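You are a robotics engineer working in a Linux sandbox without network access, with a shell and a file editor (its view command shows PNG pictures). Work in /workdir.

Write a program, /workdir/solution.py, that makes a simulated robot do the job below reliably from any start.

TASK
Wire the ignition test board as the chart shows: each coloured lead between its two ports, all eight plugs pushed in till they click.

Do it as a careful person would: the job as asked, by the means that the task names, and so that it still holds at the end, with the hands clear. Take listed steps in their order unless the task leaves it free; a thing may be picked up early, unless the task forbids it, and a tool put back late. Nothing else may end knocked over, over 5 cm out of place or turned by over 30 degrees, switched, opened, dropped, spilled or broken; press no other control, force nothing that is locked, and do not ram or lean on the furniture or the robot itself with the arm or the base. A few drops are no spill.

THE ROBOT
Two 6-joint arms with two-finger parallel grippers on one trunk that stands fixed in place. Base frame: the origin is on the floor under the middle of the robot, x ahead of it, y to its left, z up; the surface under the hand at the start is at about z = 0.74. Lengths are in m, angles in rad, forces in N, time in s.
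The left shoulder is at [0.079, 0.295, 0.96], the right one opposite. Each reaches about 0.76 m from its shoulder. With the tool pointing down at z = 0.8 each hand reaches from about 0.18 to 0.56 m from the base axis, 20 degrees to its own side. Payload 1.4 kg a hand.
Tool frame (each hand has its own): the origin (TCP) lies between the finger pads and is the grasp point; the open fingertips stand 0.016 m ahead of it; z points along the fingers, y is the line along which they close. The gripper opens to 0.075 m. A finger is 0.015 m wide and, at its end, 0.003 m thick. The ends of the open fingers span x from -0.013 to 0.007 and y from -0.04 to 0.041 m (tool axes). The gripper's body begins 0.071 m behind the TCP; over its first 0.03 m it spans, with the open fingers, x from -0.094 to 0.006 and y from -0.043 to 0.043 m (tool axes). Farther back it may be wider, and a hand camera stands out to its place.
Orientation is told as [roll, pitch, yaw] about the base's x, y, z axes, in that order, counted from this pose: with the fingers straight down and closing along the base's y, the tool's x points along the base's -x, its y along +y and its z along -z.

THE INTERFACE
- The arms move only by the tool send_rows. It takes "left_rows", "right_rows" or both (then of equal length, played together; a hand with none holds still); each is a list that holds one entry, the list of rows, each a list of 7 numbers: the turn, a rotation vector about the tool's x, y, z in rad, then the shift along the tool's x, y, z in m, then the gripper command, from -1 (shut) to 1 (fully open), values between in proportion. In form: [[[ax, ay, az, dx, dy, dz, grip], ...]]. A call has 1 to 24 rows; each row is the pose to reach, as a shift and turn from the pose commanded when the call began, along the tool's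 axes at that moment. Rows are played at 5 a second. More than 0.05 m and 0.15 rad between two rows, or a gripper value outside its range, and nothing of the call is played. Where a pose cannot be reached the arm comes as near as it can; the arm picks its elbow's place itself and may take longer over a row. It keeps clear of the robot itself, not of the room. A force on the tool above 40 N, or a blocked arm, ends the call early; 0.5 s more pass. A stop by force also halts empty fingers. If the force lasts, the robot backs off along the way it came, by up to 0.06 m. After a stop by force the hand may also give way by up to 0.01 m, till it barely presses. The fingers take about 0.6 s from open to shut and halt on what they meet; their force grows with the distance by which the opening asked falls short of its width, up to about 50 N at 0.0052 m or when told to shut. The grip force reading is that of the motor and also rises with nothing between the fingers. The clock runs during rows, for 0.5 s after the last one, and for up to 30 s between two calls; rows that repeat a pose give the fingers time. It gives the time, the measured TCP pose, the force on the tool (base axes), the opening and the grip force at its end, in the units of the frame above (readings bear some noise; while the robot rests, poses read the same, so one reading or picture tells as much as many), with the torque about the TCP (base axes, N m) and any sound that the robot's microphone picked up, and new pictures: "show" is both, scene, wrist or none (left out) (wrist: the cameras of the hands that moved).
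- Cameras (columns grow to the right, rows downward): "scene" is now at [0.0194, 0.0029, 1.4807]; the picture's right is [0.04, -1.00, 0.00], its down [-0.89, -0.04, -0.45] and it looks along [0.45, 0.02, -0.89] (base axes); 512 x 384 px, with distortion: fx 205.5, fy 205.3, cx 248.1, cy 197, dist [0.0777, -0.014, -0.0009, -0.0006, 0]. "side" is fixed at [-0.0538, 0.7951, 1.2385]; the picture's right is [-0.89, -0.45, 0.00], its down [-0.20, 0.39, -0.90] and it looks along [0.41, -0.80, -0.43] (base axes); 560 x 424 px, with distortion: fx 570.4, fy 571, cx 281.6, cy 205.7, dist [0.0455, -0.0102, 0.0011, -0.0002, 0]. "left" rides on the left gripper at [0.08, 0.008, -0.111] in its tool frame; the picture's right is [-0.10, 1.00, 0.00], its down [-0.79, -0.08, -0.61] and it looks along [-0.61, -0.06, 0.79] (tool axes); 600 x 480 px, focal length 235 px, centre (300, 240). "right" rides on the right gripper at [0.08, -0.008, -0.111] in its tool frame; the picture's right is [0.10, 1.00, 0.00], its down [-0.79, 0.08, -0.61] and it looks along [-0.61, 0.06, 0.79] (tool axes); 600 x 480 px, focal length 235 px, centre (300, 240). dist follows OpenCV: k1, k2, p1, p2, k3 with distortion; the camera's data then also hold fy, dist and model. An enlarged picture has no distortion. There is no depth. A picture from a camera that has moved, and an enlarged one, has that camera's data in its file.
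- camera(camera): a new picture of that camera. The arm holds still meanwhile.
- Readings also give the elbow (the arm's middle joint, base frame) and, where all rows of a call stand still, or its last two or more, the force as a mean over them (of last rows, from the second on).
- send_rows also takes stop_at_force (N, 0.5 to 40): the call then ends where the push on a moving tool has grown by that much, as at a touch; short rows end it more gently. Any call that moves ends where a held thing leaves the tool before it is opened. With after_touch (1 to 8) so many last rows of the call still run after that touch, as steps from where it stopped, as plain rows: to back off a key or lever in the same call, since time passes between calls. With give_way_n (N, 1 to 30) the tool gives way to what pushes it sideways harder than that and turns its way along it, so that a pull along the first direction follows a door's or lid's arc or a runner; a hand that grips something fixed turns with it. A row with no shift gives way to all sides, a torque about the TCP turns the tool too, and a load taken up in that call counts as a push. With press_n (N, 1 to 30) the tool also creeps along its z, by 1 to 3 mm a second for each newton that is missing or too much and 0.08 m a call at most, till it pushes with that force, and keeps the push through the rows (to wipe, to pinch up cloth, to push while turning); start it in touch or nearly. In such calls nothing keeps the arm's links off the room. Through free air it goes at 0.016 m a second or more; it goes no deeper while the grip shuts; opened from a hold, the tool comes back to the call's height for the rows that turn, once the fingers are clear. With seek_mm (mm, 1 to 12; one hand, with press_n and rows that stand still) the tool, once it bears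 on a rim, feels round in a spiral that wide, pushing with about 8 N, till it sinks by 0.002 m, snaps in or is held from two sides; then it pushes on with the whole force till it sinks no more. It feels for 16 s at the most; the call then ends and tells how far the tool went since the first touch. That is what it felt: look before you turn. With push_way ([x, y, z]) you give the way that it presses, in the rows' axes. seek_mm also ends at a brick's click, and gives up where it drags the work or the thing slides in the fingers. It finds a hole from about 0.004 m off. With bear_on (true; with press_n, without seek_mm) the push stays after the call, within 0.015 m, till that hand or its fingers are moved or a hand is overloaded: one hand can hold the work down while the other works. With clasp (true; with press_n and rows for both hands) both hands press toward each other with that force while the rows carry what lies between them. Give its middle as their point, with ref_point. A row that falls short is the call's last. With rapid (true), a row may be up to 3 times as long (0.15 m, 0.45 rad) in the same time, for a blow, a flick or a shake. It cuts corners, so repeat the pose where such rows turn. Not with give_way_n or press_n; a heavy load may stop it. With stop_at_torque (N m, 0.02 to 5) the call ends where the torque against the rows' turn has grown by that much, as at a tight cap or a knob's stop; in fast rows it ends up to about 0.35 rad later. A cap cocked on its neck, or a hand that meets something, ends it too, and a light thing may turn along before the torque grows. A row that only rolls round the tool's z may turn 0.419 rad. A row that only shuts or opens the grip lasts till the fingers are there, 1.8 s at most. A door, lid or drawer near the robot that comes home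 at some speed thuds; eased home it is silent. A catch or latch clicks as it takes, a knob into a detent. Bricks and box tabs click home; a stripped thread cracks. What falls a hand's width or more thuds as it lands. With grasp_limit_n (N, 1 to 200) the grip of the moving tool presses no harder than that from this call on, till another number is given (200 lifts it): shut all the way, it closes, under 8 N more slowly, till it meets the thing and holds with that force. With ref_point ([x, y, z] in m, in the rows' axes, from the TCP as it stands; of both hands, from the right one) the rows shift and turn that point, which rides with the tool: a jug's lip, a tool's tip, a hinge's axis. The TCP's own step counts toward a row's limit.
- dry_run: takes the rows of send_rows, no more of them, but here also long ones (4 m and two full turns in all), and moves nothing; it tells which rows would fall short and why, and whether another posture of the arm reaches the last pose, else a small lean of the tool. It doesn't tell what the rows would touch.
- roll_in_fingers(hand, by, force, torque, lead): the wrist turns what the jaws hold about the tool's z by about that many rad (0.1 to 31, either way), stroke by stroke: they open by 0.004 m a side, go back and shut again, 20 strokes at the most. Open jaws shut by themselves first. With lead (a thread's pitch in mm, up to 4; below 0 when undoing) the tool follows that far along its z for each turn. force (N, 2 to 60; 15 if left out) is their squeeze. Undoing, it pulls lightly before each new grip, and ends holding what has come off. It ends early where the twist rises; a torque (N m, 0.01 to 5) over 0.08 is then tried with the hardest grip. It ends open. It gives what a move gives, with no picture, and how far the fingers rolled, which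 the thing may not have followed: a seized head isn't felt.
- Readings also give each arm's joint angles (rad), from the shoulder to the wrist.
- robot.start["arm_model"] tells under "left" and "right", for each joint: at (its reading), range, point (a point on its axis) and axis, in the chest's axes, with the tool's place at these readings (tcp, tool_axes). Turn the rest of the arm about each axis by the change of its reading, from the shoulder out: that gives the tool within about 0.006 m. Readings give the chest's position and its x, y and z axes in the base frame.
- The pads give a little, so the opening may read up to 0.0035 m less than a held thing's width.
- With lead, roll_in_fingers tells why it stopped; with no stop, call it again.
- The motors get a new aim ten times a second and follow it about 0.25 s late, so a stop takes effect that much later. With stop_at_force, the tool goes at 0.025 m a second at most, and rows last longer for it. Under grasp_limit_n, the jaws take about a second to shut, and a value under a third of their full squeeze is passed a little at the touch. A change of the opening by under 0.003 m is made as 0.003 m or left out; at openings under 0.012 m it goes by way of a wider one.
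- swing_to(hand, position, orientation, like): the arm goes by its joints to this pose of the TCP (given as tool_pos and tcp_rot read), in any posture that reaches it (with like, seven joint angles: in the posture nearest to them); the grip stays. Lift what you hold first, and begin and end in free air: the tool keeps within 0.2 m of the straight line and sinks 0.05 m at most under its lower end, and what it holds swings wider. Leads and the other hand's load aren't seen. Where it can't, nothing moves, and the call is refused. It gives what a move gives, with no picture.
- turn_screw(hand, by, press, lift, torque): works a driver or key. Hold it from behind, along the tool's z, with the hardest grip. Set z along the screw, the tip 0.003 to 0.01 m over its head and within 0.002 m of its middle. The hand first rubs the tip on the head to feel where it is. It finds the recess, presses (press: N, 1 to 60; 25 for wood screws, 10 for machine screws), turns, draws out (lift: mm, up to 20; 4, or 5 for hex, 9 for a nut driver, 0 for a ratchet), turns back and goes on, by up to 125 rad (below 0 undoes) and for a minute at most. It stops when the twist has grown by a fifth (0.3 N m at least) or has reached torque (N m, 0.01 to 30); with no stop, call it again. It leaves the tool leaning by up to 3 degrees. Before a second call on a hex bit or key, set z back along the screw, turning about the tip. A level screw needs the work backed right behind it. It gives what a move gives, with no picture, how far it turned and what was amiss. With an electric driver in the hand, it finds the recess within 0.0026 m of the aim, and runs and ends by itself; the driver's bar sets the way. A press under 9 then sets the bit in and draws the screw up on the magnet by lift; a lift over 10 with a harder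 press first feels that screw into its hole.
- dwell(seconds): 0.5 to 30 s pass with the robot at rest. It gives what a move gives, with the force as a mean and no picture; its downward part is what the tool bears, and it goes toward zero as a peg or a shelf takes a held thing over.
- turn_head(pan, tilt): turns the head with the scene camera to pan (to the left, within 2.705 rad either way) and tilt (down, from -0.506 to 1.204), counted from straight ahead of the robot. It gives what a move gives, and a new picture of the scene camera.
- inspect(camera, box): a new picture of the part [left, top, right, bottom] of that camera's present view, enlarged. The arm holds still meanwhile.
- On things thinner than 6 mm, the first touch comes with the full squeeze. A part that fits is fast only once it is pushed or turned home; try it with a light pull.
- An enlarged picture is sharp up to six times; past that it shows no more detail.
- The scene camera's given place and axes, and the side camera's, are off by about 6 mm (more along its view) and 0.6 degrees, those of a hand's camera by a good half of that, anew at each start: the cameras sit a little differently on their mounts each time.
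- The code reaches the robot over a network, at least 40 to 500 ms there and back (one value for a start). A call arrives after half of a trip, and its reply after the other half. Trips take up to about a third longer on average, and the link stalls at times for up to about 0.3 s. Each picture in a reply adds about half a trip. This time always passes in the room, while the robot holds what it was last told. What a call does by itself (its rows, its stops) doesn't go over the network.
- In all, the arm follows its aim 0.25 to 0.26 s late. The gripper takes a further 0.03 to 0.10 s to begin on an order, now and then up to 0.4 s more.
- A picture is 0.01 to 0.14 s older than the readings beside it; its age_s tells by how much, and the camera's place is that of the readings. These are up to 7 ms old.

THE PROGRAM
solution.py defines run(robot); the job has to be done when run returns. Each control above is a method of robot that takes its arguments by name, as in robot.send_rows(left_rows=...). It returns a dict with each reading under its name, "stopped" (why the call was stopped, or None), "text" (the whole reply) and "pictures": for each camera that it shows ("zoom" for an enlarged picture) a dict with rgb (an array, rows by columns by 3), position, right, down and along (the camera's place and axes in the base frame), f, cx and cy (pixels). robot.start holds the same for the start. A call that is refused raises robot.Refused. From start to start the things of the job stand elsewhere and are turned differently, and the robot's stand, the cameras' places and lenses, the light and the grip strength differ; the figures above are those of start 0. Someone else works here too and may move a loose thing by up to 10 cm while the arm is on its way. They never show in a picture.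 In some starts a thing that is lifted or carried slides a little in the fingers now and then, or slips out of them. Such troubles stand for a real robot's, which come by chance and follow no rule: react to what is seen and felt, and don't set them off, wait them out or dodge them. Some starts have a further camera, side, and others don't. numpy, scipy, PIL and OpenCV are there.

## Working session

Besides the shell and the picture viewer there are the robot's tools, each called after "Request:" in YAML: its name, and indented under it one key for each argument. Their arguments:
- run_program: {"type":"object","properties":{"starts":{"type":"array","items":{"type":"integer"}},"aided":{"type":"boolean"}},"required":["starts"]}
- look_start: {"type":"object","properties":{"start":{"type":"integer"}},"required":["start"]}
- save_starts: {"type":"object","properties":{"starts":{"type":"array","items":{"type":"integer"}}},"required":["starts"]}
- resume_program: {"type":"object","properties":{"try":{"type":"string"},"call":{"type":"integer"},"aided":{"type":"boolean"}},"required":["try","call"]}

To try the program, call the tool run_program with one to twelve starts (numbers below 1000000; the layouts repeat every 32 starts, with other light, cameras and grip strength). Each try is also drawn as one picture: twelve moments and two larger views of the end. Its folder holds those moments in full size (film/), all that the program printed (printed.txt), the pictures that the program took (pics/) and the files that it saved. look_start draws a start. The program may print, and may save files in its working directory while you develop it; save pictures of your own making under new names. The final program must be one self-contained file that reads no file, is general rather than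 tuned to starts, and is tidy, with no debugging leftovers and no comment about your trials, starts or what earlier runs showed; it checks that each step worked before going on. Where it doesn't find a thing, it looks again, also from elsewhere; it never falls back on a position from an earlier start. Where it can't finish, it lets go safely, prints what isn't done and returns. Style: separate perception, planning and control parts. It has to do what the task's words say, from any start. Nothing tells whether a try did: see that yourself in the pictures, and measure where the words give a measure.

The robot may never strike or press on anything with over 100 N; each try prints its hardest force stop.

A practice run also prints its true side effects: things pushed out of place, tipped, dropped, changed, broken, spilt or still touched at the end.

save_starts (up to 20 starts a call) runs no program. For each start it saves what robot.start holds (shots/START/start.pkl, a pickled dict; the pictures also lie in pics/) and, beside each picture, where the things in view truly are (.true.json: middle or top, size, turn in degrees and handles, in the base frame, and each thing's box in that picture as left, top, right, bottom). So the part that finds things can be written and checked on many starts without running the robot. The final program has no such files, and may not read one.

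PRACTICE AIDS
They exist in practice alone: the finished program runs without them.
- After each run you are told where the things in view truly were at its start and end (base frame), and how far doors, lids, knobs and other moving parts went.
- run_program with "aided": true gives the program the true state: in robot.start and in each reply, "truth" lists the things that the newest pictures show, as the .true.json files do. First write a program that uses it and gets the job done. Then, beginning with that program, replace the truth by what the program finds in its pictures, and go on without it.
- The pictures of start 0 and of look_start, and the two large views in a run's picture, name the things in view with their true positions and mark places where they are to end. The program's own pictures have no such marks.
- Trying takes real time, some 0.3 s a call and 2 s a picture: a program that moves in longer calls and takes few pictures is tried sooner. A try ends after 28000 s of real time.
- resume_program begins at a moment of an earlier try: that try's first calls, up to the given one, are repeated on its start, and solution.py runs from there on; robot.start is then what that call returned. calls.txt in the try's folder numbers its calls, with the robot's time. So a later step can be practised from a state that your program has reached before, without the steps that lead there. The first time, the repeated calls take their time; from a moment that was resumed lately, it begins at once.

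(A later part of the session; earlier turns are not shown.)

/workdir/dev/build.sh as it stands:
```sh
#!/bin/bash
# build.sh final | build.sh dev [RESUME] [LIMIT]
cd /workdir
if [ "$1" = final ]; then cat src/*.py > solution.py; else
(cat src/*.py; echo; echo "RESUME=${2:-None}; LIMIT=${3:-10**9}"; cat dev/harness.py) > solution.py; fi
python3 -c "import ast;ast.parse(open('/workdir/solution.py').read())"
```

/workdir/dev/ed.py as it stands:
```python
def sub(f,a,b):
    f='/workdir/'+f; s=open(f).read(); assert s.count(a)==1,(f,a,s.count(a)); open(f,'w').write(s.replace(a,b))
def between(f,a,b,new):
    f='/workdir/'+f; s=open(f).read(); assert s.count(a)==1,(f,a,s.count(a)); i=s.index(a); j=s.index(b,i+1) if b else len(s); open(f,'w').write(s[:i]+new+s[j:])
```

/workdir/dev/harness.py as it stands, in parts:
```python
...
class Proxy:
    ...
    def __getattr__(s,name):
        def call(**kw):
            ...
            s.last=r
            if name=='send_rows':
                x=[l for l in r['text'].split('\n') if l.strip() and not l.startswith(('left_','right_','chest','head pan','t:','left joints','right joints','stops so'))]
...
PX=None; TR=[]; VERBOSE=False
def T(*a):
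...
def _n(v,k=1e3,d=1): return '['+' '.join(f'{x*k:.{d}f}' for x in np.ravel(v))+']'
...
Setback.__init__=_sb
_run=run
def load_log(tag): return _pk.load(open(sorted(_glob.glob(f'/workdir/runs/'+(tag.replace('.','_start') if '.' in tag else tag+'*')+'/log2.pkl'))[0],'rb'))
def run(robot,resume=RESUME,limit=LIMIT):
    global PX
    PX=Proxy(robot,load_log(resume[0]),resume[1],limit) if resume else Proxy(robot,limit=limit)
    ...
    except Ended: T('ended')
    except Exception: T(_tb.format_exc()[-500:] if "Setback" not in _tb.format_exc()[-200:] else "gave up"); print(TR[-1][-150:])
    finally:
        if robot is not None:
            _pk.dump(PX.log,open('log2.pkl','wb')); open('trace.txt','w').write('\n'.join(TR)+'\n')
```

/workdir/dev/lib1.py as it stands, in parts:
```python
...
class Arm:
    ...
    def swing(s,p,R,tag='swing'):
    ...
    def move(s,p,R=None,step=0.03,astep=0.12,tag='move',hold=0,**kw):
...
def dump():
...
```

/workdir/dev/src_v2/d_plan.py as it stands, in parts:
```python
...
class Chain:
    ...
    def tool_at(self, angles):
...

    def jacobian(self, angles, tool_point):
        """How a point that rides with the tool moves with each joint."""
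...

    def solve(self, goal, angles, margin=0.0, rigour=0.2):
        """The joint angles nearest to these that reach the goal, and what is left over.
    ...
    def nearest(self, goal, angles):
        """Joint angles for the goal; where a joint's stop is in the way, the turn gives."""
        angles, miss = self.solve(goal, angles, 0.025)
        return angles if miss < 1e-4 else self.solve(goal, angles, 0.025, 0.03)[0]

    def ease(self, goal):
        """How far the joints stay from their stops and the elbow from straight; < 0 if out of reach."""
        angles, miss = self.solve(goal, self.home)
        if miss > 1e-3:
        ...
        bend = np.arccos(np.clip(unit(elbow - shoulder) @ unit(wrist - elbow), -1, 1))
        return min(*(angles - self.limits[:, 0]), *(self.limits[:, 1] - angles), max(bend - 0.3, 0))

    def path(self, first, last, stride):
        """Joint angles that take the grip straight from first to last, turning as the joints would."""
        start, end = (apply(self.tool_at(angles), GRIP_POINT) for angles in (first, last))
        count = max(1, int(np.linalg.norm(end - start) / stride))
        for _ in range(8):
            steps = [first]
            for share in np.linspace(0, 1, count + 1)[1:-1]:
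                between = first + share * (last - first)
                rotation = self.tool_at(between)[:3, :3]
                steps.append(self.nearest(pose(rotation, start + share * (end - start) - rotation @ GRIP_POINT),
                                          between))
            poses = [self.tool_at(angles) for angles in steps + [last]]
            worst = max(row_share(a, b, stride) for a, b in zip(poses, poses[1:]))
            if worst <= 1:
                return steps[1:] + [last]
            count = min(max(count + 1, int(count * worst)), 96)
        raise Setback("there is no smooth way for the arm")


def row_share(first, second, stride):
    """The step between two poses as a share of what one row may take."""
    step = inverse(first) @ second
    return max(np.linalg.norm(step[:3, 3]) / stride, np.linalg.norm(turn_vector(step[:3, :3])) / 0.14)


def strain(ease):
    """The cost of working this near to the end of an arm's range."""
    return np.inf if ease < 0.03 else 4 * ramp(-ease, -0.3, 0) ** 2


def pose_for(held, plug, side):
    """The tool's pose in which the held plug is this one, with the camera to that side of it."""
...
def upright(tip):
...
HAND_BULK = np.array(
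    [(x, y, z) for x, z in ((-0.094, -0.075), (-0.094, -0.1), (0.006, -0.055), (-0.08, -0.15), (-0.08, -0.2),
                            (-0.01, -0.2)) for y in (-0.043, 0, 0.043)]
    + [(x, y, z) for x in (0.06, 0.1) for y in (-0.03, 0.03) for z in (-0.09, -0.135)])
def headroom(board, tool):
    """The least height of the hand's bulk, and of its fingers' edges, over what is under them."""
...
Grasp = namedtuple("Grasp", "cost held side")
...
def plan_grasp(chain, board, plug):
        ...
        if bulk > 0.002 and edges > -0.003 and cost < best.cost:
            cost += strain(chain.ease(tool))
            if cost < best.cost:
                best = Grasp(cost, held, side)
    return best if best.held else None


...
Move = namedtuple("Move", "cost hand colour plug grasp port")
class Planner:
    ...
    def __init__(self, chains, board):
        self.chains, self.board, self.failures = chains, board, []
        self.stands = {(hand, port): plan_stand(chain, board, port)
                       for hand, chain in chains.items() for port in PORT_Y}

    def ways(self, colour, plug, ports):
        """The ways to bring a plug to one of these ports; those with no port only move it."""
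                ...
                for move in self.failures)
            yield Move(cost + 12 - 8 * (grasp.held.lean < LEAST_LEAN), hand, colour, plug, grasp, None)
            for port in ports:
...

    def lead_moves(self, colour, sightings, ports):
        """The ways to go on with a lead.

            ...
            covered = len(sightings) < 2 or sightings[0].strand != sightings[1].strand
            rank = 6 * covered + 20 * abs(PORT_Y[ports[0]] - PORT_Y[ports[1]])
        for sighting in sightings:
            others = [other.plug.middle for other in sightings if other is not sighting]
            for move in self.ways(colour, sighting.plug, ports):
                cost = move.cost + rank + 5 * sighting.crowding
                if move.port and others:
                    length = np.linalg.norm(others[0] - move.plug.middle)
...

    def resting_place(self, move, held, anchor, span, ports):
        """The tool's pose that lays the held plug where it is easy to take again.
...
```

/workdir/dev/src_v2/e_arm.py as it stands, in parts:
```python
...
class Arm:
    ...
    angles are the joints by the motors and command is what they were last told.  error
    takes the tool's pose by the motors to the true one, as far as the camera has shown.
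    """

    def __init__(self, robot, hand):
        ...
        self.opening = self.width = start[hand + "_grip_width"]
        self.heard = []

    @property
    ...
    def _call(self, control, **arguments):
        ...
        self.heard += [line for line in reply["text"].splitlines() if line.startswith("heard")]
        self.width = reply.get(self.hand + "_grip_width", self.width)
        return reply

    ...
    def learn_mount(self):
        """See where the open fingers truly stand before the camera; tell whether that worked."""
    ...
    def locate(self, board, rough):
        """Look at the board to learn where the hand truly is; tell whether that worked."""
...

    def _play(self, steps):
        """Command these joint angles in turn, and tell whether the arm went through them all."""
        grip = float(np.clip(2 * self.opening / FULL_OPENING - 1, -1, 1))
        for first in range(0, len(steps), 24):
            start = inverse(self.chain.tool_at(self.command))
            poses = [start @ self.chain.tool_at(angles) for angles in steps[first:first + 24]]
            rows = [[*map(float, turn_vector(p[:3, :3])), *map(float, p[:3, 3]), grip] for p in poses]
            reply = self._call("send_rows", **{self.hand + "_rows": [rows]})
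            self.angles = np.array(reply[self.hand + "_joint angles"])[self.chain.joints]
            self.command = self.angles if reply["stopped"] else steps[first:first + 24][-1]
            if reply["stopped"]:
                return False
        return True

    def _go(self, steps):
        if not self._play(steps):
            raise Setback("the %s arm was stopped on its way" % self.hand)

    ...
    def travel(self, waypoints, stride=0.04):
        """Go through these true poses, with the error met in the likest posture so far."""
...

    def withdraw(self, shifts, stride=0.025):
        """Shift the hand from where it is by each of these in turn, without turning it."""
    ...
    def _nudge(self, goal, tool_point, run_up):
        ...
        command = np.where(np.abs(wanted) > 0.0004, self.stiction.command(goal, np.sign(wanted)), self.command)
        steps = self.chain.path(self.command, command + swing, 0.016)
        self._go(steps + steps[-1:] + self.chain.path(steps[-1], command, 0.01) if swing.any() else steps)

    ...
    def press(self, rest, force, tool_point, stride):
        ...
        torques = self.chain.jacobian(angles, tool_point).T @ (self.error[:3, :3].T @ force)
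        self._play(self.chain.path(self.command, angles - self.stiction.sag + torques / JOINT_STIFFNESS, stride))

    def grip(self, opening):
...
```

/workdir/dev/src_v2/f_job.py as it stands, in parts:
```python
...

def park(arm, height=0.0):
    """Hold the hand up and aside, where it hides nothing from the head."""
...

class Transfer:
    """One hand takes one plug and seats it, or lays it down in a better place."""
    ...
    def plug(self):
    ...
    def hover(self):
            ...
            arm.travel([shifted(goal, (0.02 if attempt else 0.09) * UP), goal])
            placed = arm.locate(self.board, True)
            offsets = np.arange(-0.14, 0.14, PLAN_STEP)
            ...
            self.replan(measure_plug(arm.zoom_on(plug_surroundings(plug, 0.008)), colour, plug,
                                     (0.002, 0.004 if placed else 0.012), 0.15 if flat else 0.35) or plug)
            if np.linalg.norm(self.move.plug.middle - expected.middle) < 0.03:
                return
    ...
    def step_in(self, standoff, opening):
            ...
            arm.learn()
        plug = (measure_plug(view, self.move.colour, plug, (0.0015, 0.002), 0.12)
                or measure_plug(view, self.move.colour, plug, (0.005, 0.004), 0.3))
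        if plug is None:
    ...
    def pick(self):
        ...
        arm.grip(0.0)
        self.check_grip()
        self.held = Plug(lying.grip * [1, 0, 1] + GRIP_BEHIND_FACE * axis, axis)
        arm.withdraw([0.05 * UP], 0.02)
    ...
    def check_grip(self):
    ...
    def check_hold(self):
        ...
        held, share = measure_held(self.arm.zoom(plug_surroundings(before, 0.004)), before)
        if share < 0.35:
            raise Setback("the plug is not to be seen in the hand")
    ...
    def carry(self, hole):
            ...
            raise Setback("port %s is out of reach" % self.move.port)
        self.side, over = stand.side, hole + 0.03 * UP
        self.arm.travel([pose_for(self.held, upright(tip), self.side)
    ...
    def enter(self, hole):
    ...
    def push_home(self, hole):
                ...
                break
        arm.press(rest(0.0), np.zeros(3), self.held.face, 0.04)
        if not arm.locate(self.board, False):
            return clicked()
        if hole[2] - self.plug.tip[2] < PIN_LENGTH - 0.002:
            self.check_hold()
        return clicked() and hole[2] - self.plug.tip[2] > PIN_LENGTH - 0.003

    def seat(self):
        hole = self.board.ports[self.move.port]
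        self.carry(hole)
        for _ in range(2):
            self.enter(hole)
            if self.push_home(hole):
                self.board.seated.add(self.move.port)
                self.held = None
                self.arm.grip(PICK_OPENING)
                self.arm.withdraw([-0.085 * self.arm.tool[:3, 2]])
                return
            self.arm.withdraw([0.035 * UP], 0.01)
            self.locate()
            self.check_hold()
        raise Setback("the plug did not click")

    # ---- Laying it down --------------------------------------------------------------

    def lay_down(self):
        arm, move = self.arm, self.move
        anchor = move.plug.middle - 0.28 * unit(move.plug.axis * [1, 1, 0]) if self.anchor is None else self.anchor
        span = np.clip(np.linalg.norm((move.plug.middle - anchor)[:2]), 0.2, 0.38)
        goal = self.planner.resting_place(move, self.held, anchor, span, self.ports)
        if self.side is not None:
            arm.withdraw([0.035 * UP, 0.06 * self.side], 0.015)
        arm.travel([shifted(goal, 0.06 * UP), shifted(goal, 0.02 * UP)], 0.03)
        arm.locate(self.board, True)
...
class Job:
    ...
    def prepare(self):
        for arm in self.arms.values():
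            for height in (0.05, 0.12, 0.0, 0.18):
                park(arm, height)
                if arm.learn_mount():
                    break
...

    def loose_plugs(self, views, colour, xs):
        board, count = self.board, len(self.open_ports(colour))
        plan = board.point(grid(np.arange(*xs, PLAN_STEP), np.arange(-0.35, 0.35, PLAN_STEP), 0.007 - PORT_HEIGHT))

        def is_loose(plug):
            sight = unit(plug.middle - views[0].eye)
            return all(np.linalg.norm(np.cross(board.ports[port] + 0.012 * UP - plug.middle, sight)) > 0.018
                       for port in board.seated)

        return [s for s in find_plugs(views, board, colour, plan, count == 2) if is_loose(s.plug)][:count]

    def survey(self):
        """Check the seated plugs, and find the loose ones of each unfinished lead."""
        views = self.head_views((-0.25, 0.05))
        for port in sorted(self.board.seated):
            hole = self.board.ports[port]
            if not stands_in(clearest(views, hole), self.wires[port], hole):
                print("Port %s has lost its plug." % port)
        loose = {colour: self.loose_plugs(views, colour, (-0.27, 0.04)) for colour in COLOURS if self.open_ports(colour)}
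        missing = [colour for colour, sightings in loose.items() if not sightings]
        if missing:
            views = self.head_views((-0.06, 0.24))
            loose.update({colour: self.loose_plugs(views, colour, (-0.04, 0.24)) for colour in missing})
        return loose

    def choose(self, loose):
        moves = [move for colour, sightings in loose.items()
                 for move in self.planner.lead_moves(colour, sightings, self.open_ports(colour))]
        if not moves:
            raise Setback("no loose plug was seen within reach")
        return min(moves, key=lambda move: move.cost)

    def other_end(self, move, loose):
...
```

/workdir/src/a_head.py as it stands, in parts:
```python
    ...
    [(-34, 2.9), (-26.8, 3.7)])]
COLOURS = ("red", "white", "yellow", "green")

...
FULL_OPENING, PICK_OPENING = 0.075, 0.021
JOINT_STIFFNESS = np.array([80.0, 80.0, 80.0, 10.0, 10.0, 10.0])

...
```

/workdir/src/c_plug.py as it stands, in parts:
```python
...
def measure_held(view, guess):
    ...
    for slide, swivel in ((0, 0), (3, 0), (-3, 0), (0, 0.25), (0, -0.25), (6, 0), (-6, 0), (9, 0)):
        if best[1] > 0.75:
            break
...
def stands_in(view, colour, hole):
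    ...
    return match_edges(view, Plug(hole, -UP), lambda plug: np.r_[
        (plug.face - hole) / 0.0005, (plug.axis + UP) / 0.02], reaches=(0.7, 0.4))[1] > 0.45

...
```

```bash
cd /workdir && python3 - <<'E'
import sys; sys.path.insert(0,'dev')
from ed import *
# ---- planning
sub('src/a_head.py','''JOINT_STIFFNESS =''','''PLATFORM_FRONT, PLATFORM_TOP = 0.14, 0.92
JOINT_STIFFNESS =''')
sub('src/d_plan.py','''        angles, miss = self.solve(goal, angles, 0.025)
        return angles if miss < 1e-4 else self.solve(goal, angles, 0.025, 0.03)[0]
''','''        angles, miss = self.solve(goal, angles, 0.045)
        return angles if miss < 1e-4 else self.solve(goal, angles, 0.045, 0.03)[0]
''')
sub('src/d_plan.py','''        """How far the joints stay from their stops and the elbow from straight; < 0 if out of reach."""
''','''        """How far the joints stay from their stops, the elbow from straight and the hand from the
        robot's own platform; below zero if the goal is out of reach."""
''')
sub('src/d_plan.py','''        return min(*(angles - self.limits[:, 0]), *(self.limits[:, 1] - angles), max(bend - 0.3, 0))
''','''        x, _, z = apply(goal, HAND_BULK).T
        room = np.maximum(x - PLATFORM_FRONT, z - PLATFORM_TOP).min()
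        return min(*(angles - self.limits[:, 0]), *(self.limits[:, 1] - angles), max(bend - 0.3, 0), 8 * room)
''')
between('src/d_plan.py','    def path(self, first','def row_share','''    def path(self, first, last, stride):
        """Joint angles from first to last in steps that make a row each.

        The hand turns as the joints would, and the grip goes straight if it smoothly can.
        """
        start, end = (apply(self.tool_at(angles), GRIP_POINT) for angles in (first, last))
        for straight in (True, False):
            count = max(1, int(np.linalg.norm(end - start) / stride))
            for _ in range(6):
                steps = list(np.linspace(first, last, count + 1))
                for k in range(1, count * straight):
                    rotation = self.tool_at(steps[k])[:3, :3]
                    grip = start + k / count * (end - start)
                    steps[k] = self.nearest(pose(rotation, grip - rotation @ GRIP_POINT), steps[k])
                poses = [self.tool_at(angles) for angles in steps]
                worst = max(row_share(a, b, stride) for a, b in zip(poses, poses[1:]))
                if worst <= 1 and np.abs(np.diff(steps, axis=0)).max() < 0.4:
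                    return steps[1:]
                count = min(max(count + 1, int(count * worst * 1.05)), 96)
        raise Setback("there is no smooth way for the arm")


''')
sub('src/d_plan.py','np.inf if ease < 0.03 else','np.inf if ease < 0.05 else')
sub('src/d_plan.py','''            cost += strain(chain.ease(tool))
            if cost < best.cost:
                best = Grasp(cost, held, side)
''','''            cost += strain(min(chain.ease(tool), chain.ease(shifted(tool, 0.025 * side)) + 0.05))
            if cost < best.cost:
                best = Grasp(cost, held, side)
''')
between('src/d_plan.py','            yield Move(cost + 12','    def lead_moves','''            yield Move(cost + 12, hand, colour, plug, grasp, None)
            for port in ports:
                if self.stands[hand, port]:
                    yield Move(cost + self.stands[hand, port].cost, hand, colour, plug, grasp, port)

''')
sub('src/d_plan.py','''        self.chains, self.board, self.failures = chains, board, []
''','''        self.chains, self.board, self.failures, self.lengths = chains, board, [], {}
''')
sub('src/d_plan.py','''            rank = 6 * covered + 20 * abs(PORT_Y[ports[0]] - PORT_Y[ports[1]])
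''','''            rank = 6 * covered + 20 * abs(PORT_Y[ports[0]] - PORT_Y[ports[1]])
            if len(sightings) == 2:
                self.lengths.setdefault(colour, np.linalg.norm(sightings[0].plug.middle - sightings[1].plug.middle))
''')
sub('src/d_plan.py','''                cost = move.cost + rank + 5 * sighting.crowding
''','''                cost = move.cost + rank + 5 * sighting.crowding + 8 * self.board.local(move.plug.middle)[0] ** 2 * 0
''') if 0 else None
between('src/d_plan.py','    def resting_place(',None,'''    def approach(self, move, held, side, anchor):
        """The pose before its port through which a held plug is brought.

        A lead's loose end trails after it, so it is drawn along in front of the board and
        a little past the port: that leaves the loose end well clear of the board.
        """
        board, hole = self.board, self.board.ports[move.port]
        onward = 0 if anchor is None else np.sign(board.local(hole)[1] - board.local(anchor)[1])
        for before, past in ((0.125, 0.04), (0.105, 0.04), (0.105, 0), (0.08, 0), (0.05, 0)):
            tool = pose_for(held, upright(hole + board.frame[:3, :3] @ [-before, past * onward, 0.035]), side)
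            if self.chains[move.hand].ease(tool) > 0.08 and headroom(board, tool)[0] > 0.005:
                break
        return tool

    def resting_place(self, move, held, anchor, ports):
        """The tool's pose that lays the held plug where it is easy to take again.

        The lead is laid out at full stretch from the anchor, its other end, since a slack
        cable swings the plug round.  Even so it may swing a little.
        """
        board, chain, options = self.board, self.chains[move.hand], []
        span, dip = self.lengths.get(move.colour, SHORTEST_LEAD), 0.0
        if len(ports) == 1:
            span, dip = span - 0.07, 0.3 * (span < 0.33)
        for heading in np.radians(np.arange(0, 360, 6)):
            for shrink in (1.0, 0.85, 0.7):
                middle = np.r_[anchor[:2] + shrink * span * pointing(heading, 0)[:2], TABLE_Z + resting_height(dip)]
                x, y, _ = board.local(middle)
                if not (-0.19 < x < -0.09 and abs(y) < 0.25):
                    continue
                plugs = [Plug(middle + axis * BODY_LENGTH / 2, axis)
                         for axis in pointing(heading + np.array([0, -0.3, 0.3]), np.full(3, dip))]
                tool = pose_for(move.grasp.held, plugs[0], UP)
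                lowest = apply(tool, [held.tip, held.grip - BODY_RADIUS * held.camera_side])[:, 2].min() - TABLE_Z
                tool = shifted(tool, (0.007 - min(lowest, *headroom(board, tool))) * UP)
                cost = strain(chain.ease(tool)) + 200 * max(tool[2, 3] - middle[2] - 0.03, 0)
                cost += 5 * np.linalg.norm(middle - move.plug.middle) + 25 * (1 - shrink)
                if cost < min((option[0] for option in options), default=np.inf):
                    again = [min((way.cost for way in self.ways(move.colour, plug, ports)), default=30) for plug in plugs]
                    options.append((cost + np.mean(again), tool))
        if not options:
            return shifted(pose_for(move.grasp.held, move.plug, move.grasp.side), 0.012 * UP)
        return min(options, key=lambda option: option[0])[1]


''')
sub('src/a_head.py','''COLOURS = (''','''SHORTEST_LEAD = 0.29
COLOURS = (''')
# ---- arm
between('src/e_arm.py','    def _play(self','    def _go(self','''    def _play(self, steps):
        """Command these joint angles in turn, and tell whether the arm went through them all."""
        grip = float(np.clip(2 * self.opening / FULL_OPENING - 1, -1, 1))
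        for first in range(0, len(steps), 24):
            start = inverse(self.chain.tool_at(self.command))
            poses = [start @ self.chain.tool_at(angles) for angles in steps[first:first + 24]]
            rows = [[*map(float, turn_vector(p[:3, :3])), *map(float, p[:3, 3]), grip] for p in poses]
            reply = self._call("send_rows", **{self.hand + "_rows": [rows]})
            fell_short = "out of reach" in reply["text"]
            self.astray = (self.astray or fell_short) and not reply["stopped"]
            if reply["stopped"] or fell_short:
                self.command = self.angles
                return False
            self.command = steps[first:first + 24][-1]
        return True

''')
sub('src/e_arm.py','''        self.width = reply.get(self.hand + "_grip_width", self.width)
''','''        if control in ("send_rows", "swing_to"):
            self.width = reply[self.hand + "_grip_width"]
            self.angles = np.array(reply[self.hand + "_joint angles"])[self.chain.joints]
''')
sub('src/e_arm.py','''        self.heard = []
''','''        self.heard, self.astray = [], False
''')
sub('src/e_arm.py','''    takes the tool's pose by the motors to the true one, as far as the camera has shown.
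''','''    takes the tool's pose by the motors to the true one, as far as the camera has shown.
    astray tells that the robot did not follow a command, so that it is only roughly known.
''')
sub('src/e_arm.py','''    def withdraw(self''','''    def swing(self, goal):
        """Go to this pose in free air by the robot's own way, which sets the command afresh."""
        angles = self.chain.nearest(goal, self.chain.home)
        tool, like = self.chain.tool_at(angles), np.zeros(7)
        like[self.chain.joints] = angles
        orientation = Rotation.from_matrix(tool[:3, :3] * [-1, 1, -1]).as_euler("xyz")
        reply = self._call("swing_to", hand=self.hand, position=tool[:3, 3].tolist(),
                           orientation=orientation.tolist(), like=like.tolist())
        self.command, self.astray = self.angles if reply["stopped"] else angles, False

    def withdraw(self''')
sub('src/e_arm.py','''        self._play(self.chain.path(self.command, angles - self.stiction.sag + torques / JOINT_STIFFNESS, stride))
''','''        command = self.chain.within(angles - self.stiction.sag + torques / JOINT_STIFFNESS)
        self._play(self.chain.path(self.command, command, stride))
''')
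sub('src/e_arm.py','''        steps = self.chain.path(self.command, command + swing, 0.016)
''','''        command = self.chain.within(command)
        steps = self.chain.path(self.command, self.chain.within(command + swing), 0.016)
''')
sub('src/d_plan.py','''    def jacobian(self''','''    def within(self, angles):
        return np.clip(angles, self.limits[:, 0] + 0.025, self.limits[:, 1] - 0.025)

    def jacobian(self''')
sub('src/c_plug.py','if best[1] > 0.75:','if best[1] > 0.66:')
sub('src/c_plug.py','reaches=(0.7, 0.4))[1] > 0.45','reaches=(0.7, 0.4))[1] > 0.4')
# ---- job
between('src/f_job.py','def park(','class Transfer','''def park(arm, swivel=0.5):
    """Hold the hand up and aside, where it hides nothing from the head, looking this far outward."""
    outward = np.sign(arm.chain.points[0, 1])
    goal = pose_for(USUAL_HOLD, upright(np.array([0.36, 0.47 * outward, 1.0])), -pointing(swivel * outward, 0))
    rise = max(0.97 - arm.tool[2, 3], 0)
    try:
        arm.travel([shifted(arm.tool, rise * UP), goal] if rise > 0.01 else [goal], 0.048)
    except Setback:
        if arm.tool[2, 3] < 0.88:
            arm.withdraw([0.1 * UP])
        arm.astray = True
    if arm.astray:
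        arm.swing(goal)


''')
sub('src/f_job.py','''            for height in (0.05, 0.12, 0.0, 0.18):
                park(arm, height)
''','''            for swivel in (0.1, -0.25, 0.5, -0.5):
                park(arm, swivel)
''')
sub('src/f_job.py','''                                     (0.002, 0.004 if placed else 0.012), 0.15 if flat else 0.35) or plug)
''','''                                     (0.002, 0.012), 0.15 if flat else 0.4) or plug)
''')
sub('src/f_job.py','placed = arm.locate(self.board, True)','arm.locate(self.board, True)')
sub('src/f_job.py','(0.0015, 0.002), 0.12)','(0.0015, 0.002), 0.15)')
sub('src/f_job.py','(0.005, 0.004), 0.3))','(0.006, 0.008), 0.4))')
sub('src/f_job.py','if share < 0.35:','if share < 0.3:')
between('src/f_job.py','        self.side, over = stand.side','        self.check_grip()\n        self.locate(True)','''        self.side, trailing = stand.side, self.anchor if len(self.ports) == 2 else None
        self.arm.travel([self.planner.approach(self.move, self.held, self.side, trailing),
                         pose_for(self.held, upright(hole + 0.03 * UP), self.side)], 0.03)
''')
between('src/f_job.py','        arm.press(rest(0.0)','    # ---- Laying it down','''        arm.press(rest(0.0), np.zeros(3), self.held.face, 0.04)
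        if arm.locate(self.board, False) and hole[2] - self.plug.tip[2] < PIN_LENGTH - 0.002:
            self.check_hold()
        return clicked() and hole[2] - self.plug.tip[2] > PIN_LENGTH - 0.005

    def pull_out(self):
        """Draw the pin straight up out of its hole, harder each time."""
        arm, rest = self.arm, shifted(self.arm.tool, 0.03 * UP)
        for force in (0, 5, 10, 15, 21):
            arm.press(rest, force * UP, self.held.face, 0.03)
            if self.plug.tip[2] > self.board.top + 0.006:
                return
        self.held = None
        raise Setback("the plug sticks in port %s" % self.move.port)

    def seat(self):
        hole = self.board.ports[self.move.port]
        for _ in range(2):
            self.carry(hole)
            self.enter(hole)
            if self.push_home(hole):
                self.board.seated.add(self.move.port)
                self.held = None
                self.arm.grip(PICK_OPENING)
                self.arm.withdraw([-0.085 * self.arm.tool[:3, 2]])
                return
            self.pull_out()
        raise Setback("the plug did not click")

''')
between('src/f_job.py','        span = np.clip(','        arm.travel([shifted(goal, 0.06','''        goal = self.planner.resting_place(move, self.held, anchor, self.ports)
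        if self.side is not None:
            self.pull_out()
            arm.travel([self.planner.approach(move, self.held, self.side, None)], 0.03)
''')
sub('src/f_job.py','move.plug.middle - 0.28 * unit','move.plug.middle - SHORTEST_LEAD * unit')
between('src/f_job.py','    def loose_plugs(','    def choose(','''    def loose_plugs(self, views, colour, xs):
        board = self.board
        plan = board.point(grid(np.arange(*xs, PLAN_STEP), np.arange(-0.35, 0.35, PLAN_STEP), 0.007 - PORT_HEIGHT))

        def is_loose(plug):
            sight = unit(plug.middle - views[0].eye)
            return all(np.linalg.norm(np.cross(board.ports[port] + 0.012 * UP - plug.middle, sight)) > 0.018
                       for port in board.seated)

        return [s for s in find_plugs(views, board, colour, plan, len(self.open_ports(colour)) == 2) if is_loose(s.plug)]

    def check_seated(self, views):
        """Count a port as open again if no plug shows in it and one too many lies loose."""
        for port in sorted(self.board.seated):
            hole, colour = self.board.ports[port], self.wires[port]
            if (not stands_in(clearest(views, hole), colour, hole)
                    and len(self.loose_plugs(views, colour, (-0.27, 0.04))) > len(self.open_ports(colour))):
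                print("Port %s has lost its plug." % port)
                self.board.seated.remove(port)

    def survey(self):
        """Check the seated plugs, and find the loose ones of each unfinished lead."""
        views = self.head_views((-0.25, 0.05))
        self.check_seated(views)
        loose = {colour: self.loose_plugs(views, colour, (-0.27, 0.04)) for colour in COLOURS if self.open_ports(colour)}
        missing = [colour for colour, sightings in loose.items() if not sightings]
        if missing:
            views = self.head_views((-0.06, 0.24))
            loose.update({colour: self.loose_plugs(views, colour, (-0.04, 0.24)) for colour in missing})
        return {colour: sightings[:len(self.open_ports(colour))] for colour, sightings in loose.items()}

''')
# harness: prints go to the trace
sub('dev/harness.py','''_run=run
''','''_run=run
def print(*a,**k): T('PRINT',*a) if 'Setback' not in str(a[0]) else None
import builtins as _bi
''')
sub('dev/harness.py','''print(TR[-1][-150:])
    finally:
''','''_bi.print(TR[-1][-150:])
    finally:
        if JOB and JOB.board: _bi.print('seated',len(JOB.board.seated),'calls',len(PX.log),'setbacks',sum('SETBACK' in x for x in TR),'rests',sum('REST' in x for x in TR))
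''')
sub('dev/harness.py',"if name=='send_rows':","if name in ('send_rows','swing_to'):")
E
cat > dev/exp1.py <<'E'

def _run(robot):
    job=Job(robot); rs=np.random.default_rng(1); out=[]
    for arm in job.arms.values():
        park(arm,0.1); arm.learn_mount()
        arm.astray=True; park(arm); T('swung',_n(arm.angles-arm.command,1,3))
    for hand,arm in job.arms.items():
        ch=arm.chain; sg=1 if hand=='left' else -1
        start=pose_for(USUAL_HOLD,upright(np.array([.45,.1*sg,.98])),np.array([-1.,0,0])); arm.travel([start])
        k=0
        while k<45:
            y=rs.uniform(-.15,.35)*sg; z=rs.uniform(.75,.92); hd=rs.uniform(-2.2,2.2)*1+np.pi; dp=rs.uniform(0,1.57)
            ax=pointing(hd,dp); side=np.array([np.sin(dp)*np.cos(hd),np.sin(dp)*np.sin(hd),np.cos(dp)])
            P=[pose_for(USUAL_HOLD,Plug(np.array([x,y,z]),ax),side) for x in np.linspace(.37,.16,15)]
            A=[ch.solve(p,ch.home,.05) for p in P]; A=[a for a,m in A if m<1e-3]
            if len(A)<13: continue
            k+=1; steps=list(np.linspace(arm.command,A[0],7))[1:]+A[1:]
            s0=inverse(ch.tool_at(arm.command)); rows=[[*map(float,turn_vector((s0@ch.tool_at(a))[:3,:3])),*map(float,(s0@ch.tool_at(a))[:3,3]),1.0] for a in steps]
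            try: r=robot.dry_run(**{hand+'_rows':[rows]})['text']
            except robot.Refused as e: r='REF '+str(e)
            out.append((hand,[ch.tool_at(a) for a in steps],steps,r))
        park(arm)
    _pk.dump(out,open('probe.pkl','wb'))
E
dev/build.sh dev; cat dev/exp1.py >> solution.py; python3 dev/plan_all.py 2>&1 | tail -36 | cut -c1-150
```

```text
(no output)
```

Request:
run_program:
  starts: [1]
  aided: true

```text
start 1: the program ran to its end; ended at 50 s after 102 calls; force stops 0; side effects: none; picture: runs/024_start1/film.png
truly, at the start (base frame, m): red lead middle [0.332, 0.042, 0.742]; red bullet plug middle [0.334, 0.241, 0.746], turned 8.0 degrees; red bullet plug middle [0.33, -0.157, 0.746], turned 179.0 degrees; white lead middle [0.383, -0.002, 0.742]; white bullet plug middle [0.374, 0.157, 0.746], turned -178.0 degrees; white bullet plug middle [0.393, -0.161, 0.746], turned 11.0 degrees; yellow lead middle [0.411, -0.03, 0.742]; yellow bullet plug middle [0.407, 0.169, 0.746], turned 179.0 degrees; yellow bullet plug middle [0.416, -0.229, 0.746], turned 162.0 degrees; green lead middle [0.457, 0.07, 0.742]; green bullet plug middle [0.461, 0.229, 0.746], turned 0.0 degrees; green bullet plug middle [0.453, -0.089, 0.746], turned 10.0 degrees; thrust washer middle [0.382, 0.35, 0.748], turned 90.0 degrees; case dowel middle [0.44, 0.35, 0.754], turned 90.0 degrees; thrust washer middle [0.382, 0.4, 0.748], turned 90.0 degrees; case dowel middle [0.44, 0.4, 0.754], turned 90.0 degrees
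truly, at the end (base frame, m): red lead middle [0.332, 0.042, 0.742]; red bullet plug middle [0.334, 0.241, 0.746], turned 8.0 degrees; red bullet plug middle [0.33, -0.157, 0.746], turned 179.0 degrees; white lead middle [0.383, -0.002, 0.742]; white bullet plug middle [0.374, 0.157, 0.746], turned -178.0 degrees; white bullet plug middle [0.393, -0.161, 0.746], turned 11.0 degrees; yellow lead middle [0.411, -0.03, 0.742]; yellow bullet plug middle [0.407, 0.169, 0.746], turned 179.0 degrees; yellow bullet plug middle [0.416, -0.229, 0.746], turned 162.0 degrees; green lead middle [0.457, 0.07, 0.742]; green bullet plug middle [0.461, 0.229, 0.746], turned 0.0 degrees; green bullet plug middle [0.453, -0.089, 0.746], turned 10.0 degrees; thrust washer middle [0.382, 0.4, 0.748], turned 90.0 degrees; shift drum middle [0.5, 0.395, 0.791], turned 90.0 degrees; blue work t-shirt middle [0.519, -0.407, 0.783], its own corners (two of the hem, then the upper outer ends) [[0.635, -0.441, 0.742], [0.565, -0.299, 0.742], [0.514, -0.329, 0.749], [0.543, -0.449, 0.741]], the middle of its top edge [0.451, -0.303, 0.745], 12% lying open; case dowel middle [0.44, 0.4, 0.754], turned 90.0 degrees
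```

```bash
cd /workdir && cat runs/024_start1/trace.txt | cut -c1-200 | head; cat dev/plan_all.py | head -30; python3 - <<'E'
import sys,pickle,re; sys.path.insert(0,'/workdir')
import numpy as np
from solution import *
O=pickle.load(open('runs/024_start1/probe.pkl','rb'))
print(O[0][3][:700])
B=[]
for h,P,A,t in O:
    m=re.search(r"row (\d+): the arm would meet the robot's body",t)
    if m:
        k=int(m.group(1))-1; f=lambda p:(lambda x,y,z:np.maximum(x-PLATFORM_FRONT,z-PLATFORM_TOP).min())(*apply(p,HAND_BULK).T)
        B.append((round(f(P[k-1])*1e3),round(f(P[k])*1e3),k))
    elif 'short' in t: print(t[:150].replace('\n',' '))
print(sorted(B))
E
```

```text
  2 fingers [-2.0 -1.9 -3.3]
  4 swung [0.000 0.002 0.001 0.002 -0.003 -0.002]
  6 fingers [-3.5 -2.0 1.2]
  8 swung [0.003 0.004 -0.001 -0.001 0.005 -0.001]
import sys,time,pickle,json,glob; sys.path.insert(0,'/workdir')
import solution as S, numpy as np
W=dict(red='A2',white='C1',yellow='4E',green='5D')
for n in map(int,sys.argv[1:]):
    st=pickle.load(open(f'/workdir/shots/{n}/start.pkl','rb'))
    class R: start=st
    arms={h:S.Arm(R,h) for h in ('left','right')}
    tr=[x for f in glob.glob(f'/workdir/shots/{n}/pics/*.true.json') for x in (lambda j: j if isinstance(j,list) else j.get('things',j))(json.load(open(f)))]
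    d=[t['centre'] for t in tr if t['name']=='case dowel']; d=min(d,key=lambda c:c[1])
    fr=S.spot_board(S.View(st['pictures']['scene']))
    o=np.array([d[0]+.0935,d[1]-.335])
    if fr is not None and np.linalg.norm(fr[:2,3]-o)>.03: o=np.round((fr[:2,3]-[.4335,.065])/.05)*.05+[.4335,.065]
    B=S.Board.__new__(S.Board); B.frame=S.board_frame(*o,0); B.top=.78; B.seated=set(); B.ports={k:B.point([0,y,0]) for k,y in S.PORT_Y.items()}
    t0=time.time(); P=S.Planner({h:a.chain for h,a in arms.items()},B); s=f'{n} {o.round(2)}'
    for c,ports in W.items():
        ps=sorted({tuple(t['centre']) for t in tr if t['name']==c+' bullet plug'},key=lambda p:p[1])
        if len(ps)!=2: s+=f' | {c} {len(ps)}'; continue
        ps=np.array(ps); ax=S.unit(ps[1]-ps[0])
        sg=[S.Sighting(S.Plug(p+k*ax*.006,k*ax),1,0,0) for p,k in zip(ps,(-1,1))]
        m=min(P.lead_moves(c,sg,ports),key=lambda m:m.cost)
        s+=f' | {c[0]} {m.hand[0]} {"RL"[int(m.plug.axis[1]>0)]}>{m.port} {m.cost-20*abs(S.PORT_Y[ports[0]]-S.PORT_Y[ports[1]]):.1f} {np.degrees(m.grasp.held.lean):.0f}/{np.degrees(np.arccos(m.grasp.side[2])):.0f}'
    print(s,f'{time.time()-t0:.0f}s', ''.join(p for p in 'AC1245DE' if P.stands['left',p] and P.stands['left',p].cost<2),''.join(p for p in 'AC1245DE' if P.stands['right',p] and P.stands['right',p].cost<2))Traceback (most recent call last):
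  File "<stdin>", line 5, in <module>
  File "/workdir/solution.py", line 1760, in print
    def print(*a,**k): T('PRINT',*a) if 'Setback' not in str(a[0]) else None
                       ~^^^^^^^^^^^^
  File "/workdir/solution.py", line 1698, in T
    s=f'{len(PX.log)-1:3d} '+' '.join(str(x) for x in a); TR.append(s)
             ^^^^^^
AttributeError: 'NoneType' object has no attribute 'log'
```

```bash
cd /workdir && python3 - <<'E'
import sys; sys.path.insert(0,'dev')
from ed import *
sub('dev/harness.py',"def print(*a,**k): T('PRINT',*a) if 'Setback' not in str(a[0]) else None","def print(*a,**k): _bi.print(*a,**k) if PX is None else T('PRINT',*a) if 'Setback' not in str(a[0]) else None")
E
dev/build.sh dev; python3 - <<'E'
import sys,pickle,re; sys.path.insert(0,'/workdir')
import numpy as np
from solution import *
O=pickle.load(open('runs/024_start1/probe.pkl','rb'))
print(O[0][3][:500])
B=[]
for h,P,A,t in O:
    m=re.search(r"row (\d+): the arm would meet the robot's body",t)
    if m:
        k=int(m.group(1))-1; f=lambda p:(lambda x,y,z:np.maximum(x-PLATFORM_FRONT,z-PLATFORM_TOP).min())(*apply(p,HAND_BULK).T)
        B.append((round(f(P[k-1])*1e3),round(f(P[k])*1e3),k))
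    elif 'short' in t: print(t[:150].replace('\n',' '))
print(sorted(B))
E
```

```text
every row is in reach
[(-67, -67, 18), (-61, -61, 18), (-41, -41, 18), (-38, -53, 16), (-38, -52, 17), (-34, -35, 18), (-28, -28, 17), (-24, -39, 17), (-24, -36, 16), (-23, -38, 16), (-15, -15, 18), (-14, -29, 16), (-12, -12, 18), (-11, -23, 16), (-4, -4, 19), (-2, -14, 12), (-1, -1, 18), (0, -15, 16), (0, -10, 18), (2, -13, 16), (3, 3, 18), (3, 3, 18), (4, -11, 16), (5, -10, 12), (5, 5, 16), (5, 5, 17), (5, 5, 19), (6, -9, 16), (6, -9, 17), (6, 1, 19), (7, -8, 11), (11, -4, 9), (14, 12, 19), (15, 3, 19), (17, 2, 12), (19, 8, 18), (21, 7, 17), (23, 8, 8), (23, 8, 15), (23, 23, 18), (24, 23, 16), (26, 13, 17), (28, 13, 15), (28, 13, 16), (29, 14, 17), (29, 23, 17), (31, 16, 16), (32, 17, 16), (33, 18, 15), (33, 19, 12), (35, 20, 15), (36, 25, 15), (39, 24, 15), (40, 25, 18), (40, 35, 17), (42, 27, 16), (44, 44, 18), (45, 31, 19), (45, 34, 17), (46, 31, 15), (56, 56, 18)]
```

```bash
cd /workdir && python3 - <<'E'
import sys,pickle,re; sys.path.insert(0,'/workdir')
import numpy as np
from solution import *
O=pickle.load(open('runs/024_start1/probe.pkl','rb')); L=load_log('024.1'); st=L[0][2]
ch={h:Chain(st['arm_model'][h],pose(np.transpose(st["chest axes"]), st["chest position"])) for h in('left','right')}
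B=[]
for h,P,A,t in O:
    m=re.search(r"row (\d+): the arm would meet the robot's body",t)
    if m:
        k=int(m.group(1))-1; sg=np.array([1,1 if h=='left' else -1,1]); p=P[k]; pts=ch[h].forward(A[k])[1]
        B.append((*(apply(p,[.08,0,-.111])*sg*1e3),*(p[:3,3]*sg*1e3),*(pts[4]*sg*1e3),*(pts[2]*sg*1e3),*A[k][1:4]*100))
B=np.array(sorted(B)).round().astype(int)
print('cam | tcp | wrist5 | elbow | q2 q3 q4')
for b in B[::2]: print(b[:3],b[3:6],b[6:9],b[9:12],b[12:])
E
```

```text
cam | tcp | wrist5 | elbow | q2 q3 q4
[ 36 159 882] [165 204 870] [  76  134 1001] [  53  370 1208] [-35 268 109]
[ 59  88 952] [165  98 866] [ 181   62 1042] [  57  306 1222] [-10 237  77]
[ 74 120 884] [180 108 799] [198  75 978] [  78  271 1223] [  5 255  37]
[ 77 209 954] [157 107 911] [ 131  126 1094] [   9  426 1173] [-63 261  56]
[ 90 157 943] [182 114 851] [ 212   79 1030] [  59  301 1223] [ -8 242  62]
[103 417 992] [175 318 931] [ 187  368 1102] [ -75  228 1159] [-71 247 131]
[111 -19 947] [182  44 848] [ 217   23 1018] [  91  245 1220] [ 16 218  83]
[ 113  322 1017] [176 334 896] [ 280  355 1049] [  23  290 1217] [-22 240 111]
[123 285 918] [194 204 832] [ 223  184 1014] [   2  342 1207] [-35 272  52]
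[132 250 957] [178 259 829] [301 271 968] [ 100  295 1223] [  8 249  83]
[132 264 910] [261 270 864] [ 235  260 1048] [ -67  329 1177] [-61 278  38]
[140  93 880] [186 -36 871] [ 161   35 1041] [  64  290 1224] [ -3 256 -27]
[151  75 871] [202 -49 844] [ 182   -2 1023] [  83  244 1221] [ 15 240 -16]
[158  19 954] [188  52 824] [277  92 971] [ 115  247 1218] [ 22 235  56]
[162 300 967] [192 203 875] [ 225  171 1054] [  -3  349 1204] [-39 254  81]
[163 364 865] [202 234 851] [213 334 998] [ -47  276 1190] [-51 283  74]
[165 116 881] [210  39 777] [245 -21 950] [ 131  177 1194] [ 48 209  48]
[169 229 990] [176 322 889] [ 214  360 1062] [ -57  255 1180] [-58 258 109]
[171 302 973] [182 306 837] [329 361 937] [ 167  324 1208] [ 35 230 103]
[177 177 834] [299 116 828] [225 145 996] [  64  296 1224] [ -5 285 -54]
[184 138 853] [261 247 823] [249 161 976] [  70  293 1224] [ -3 260  59]
[187  57 833] [316  96 812] [255  41 973] [ 115  228 1214] [ 27 236  17]
[190 348 943] [201 328 808] [290 216 924] [ 145  269 1214] [ 27 251  72]
[193 150 940] [212 197 813] [282 268 961] [  80  297 1224] [  0 264  56]
[199 -28 893] [ 221 -132  807] [ 234 -167  990] [ 132  106 1146] [ 79 141  68]
[202 244 911] [208 285 780] [256 395 918] [ 124  331 1219] [ 20 269  44]
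[ 203  179 1001] [197 196 865] [197 309 997] [ -82  290 1168] [-66 290  76]
[208 298 941] [204 215 833] [ 233  150 1001] [  47  311 1221] [-14 258  69]
[229  18 914] [204 -94 839] [ 222 -111 1022] [ 116  157 1188] [ 53 172  59]
[232 213 917] [218 296 809] [250 341 977] [  27  293 1218] [-21 274  60]
[276  70 960] [255  33 830] [225 -83 967] [ 129  140 1174] [ 62 172  99]
```

```bash
cd /workdir && python3 - <<'E'
import sys,pickle,re; sys.path.insert(0,'/workdir')
import numpy as np
from solution import *
O=pickle.load(open('runs/024_start1/probe.pkl','rb'))
bad=[];good=[]
for h,P,A,t in O:
    m=re.search(r"row (\d+): the arm would meet the robot's body",t); k=int(m.group(1))-1 if m else len(P)
    if m: bad.append(P[k])
    good+=P[5:k]
pts=np.r_[HAND_BULK,FINGER_EDGES]
X=lambda L:np.array([apply(p,pts) for p in L]); b,g=X(bad),X(good)
for zt in (.9,.92,.94,.96,.98):
    for xf in (.15,.16,.17,.18,.19):
        f=lambda Q:np.maximum(Q[...,0]-xf,Q[...,2]-zt).min(1)
        print(f'{zt} {xf}: missed {(f(b)>0).sum()} (max {f(b).max()*1e3:.0f}) false {(f(g)<0).sum()}',end=' | ')
    print()
f=lambda Q:np.maximum(Q[...,0]-.165,Q[...,2]-.92)
for p,Q in zip(bad,b):
    if f(Q).min()>0: print((p[:3,3]*1e3).round(),(apply(p,[.08,0,-.111])*1e3).round(),f(Q).min().round(3),pts[f(Q).argmin()].round(2))
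print(len(bad),len(good))
E
```

```text
0.9 0.15: missed 33 (max 41) false 66 | 0.9 0.16: missed 24 (max 31) false 92 | 0.9 0.17: missed 12 (max 21) false 124 | 0.9 0.18: missed 4 (max 15) false 170 | 0.9 0.19: missed 3 (max 15) false 217 | 
0.92 0.15: missed 27 (max 35) false 131 | 0.92 0.16: missed 17 (max 31) false 162 | 0.92 0.17: missed 5 (max 21) false 205 | 0.92 0.18: missed 1 (max 11) false 259 | 0.92 0.19: missed 1 (max 1) false 311 | 
0.94 0.15: missed 18 (max 24) false 165 | 0.94 0.16: missed 10 (max 15) false 213 | 0.94 0.17: missed 2 (max 15) false 261 | 0.94 0.18: missed 1 (max 11) false 318 | 0.94 0.19: missed 1 (max 1) false 381 | 
0.96 0.15: missed 16 (max 18) false 208 | 0.96 0.16: missed 9 (max 8) false 253 | 0.96 0.17: missed 1 (max 4) false 310 | 0.96 0.18: missed 0 (max -5) false 365 | 0.96 0.19: missed 0 (max -5) false 424 | 
0.98 0.15: missed 13 (max 18) false 247 | 0.98 0.16: missed 5 (max 8) false 295 | 0.98 0.17: missed 0 (max -2) false 352 | 0.98 0.18: missed 0 (max -12) false 411 | 0.98 0.19: missed 0 (max -16) false 470 | 
[176. 334. 896.] [ 113.  322. 1017.] 0.002 [0.   0.01 0.02]
[182. 306. 837.] [171. 302. 973.] 0.001 [0.   0.01 0.02]
[212. 197. 813.] [193. 150. 940.] 0.004 [ 0.1   0.03 -0.09]
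[208. 285. 780.] [202. 244. 911.] 0.002 [ 0.01  0.04 -0.06]
[178. 259. 829.] [132. 250. 957.] 0.002 [0.   0.01 0.02]
[201. 328. 808.] [190. 348. 943.] 0.003 [ 0.06 -0.03 -0.09]
[189. 332. 909.] [152. 208. 954.] 0.005 [ 0.1   0.03 -0.09]
[ 219. -273.  786.] [ 202. -405.  819.] 0.003 [ 0.1   0.03 -0.14]
[ 202. -316.  836.] [ 197. -307.  973.] 0.012 [ 0.01 -0.04 -0.06]
[ 197. -297.  902.] [ 106. -258.  996.] 0.026 [ 0.   -0.01  0.02]
[ 175. -318.  931.] [ 103. -417.  992.] 0.002 [0.   0.01 0.02]
[ 192. -203.  875.] [ 162. -300.  967.] 0.007 [ 0.01  0.04 -0.06]
[221.  33. 794.] [250. -93. 839.] 0.003 [-0.09  0.04 -0.05]
61 1119
```

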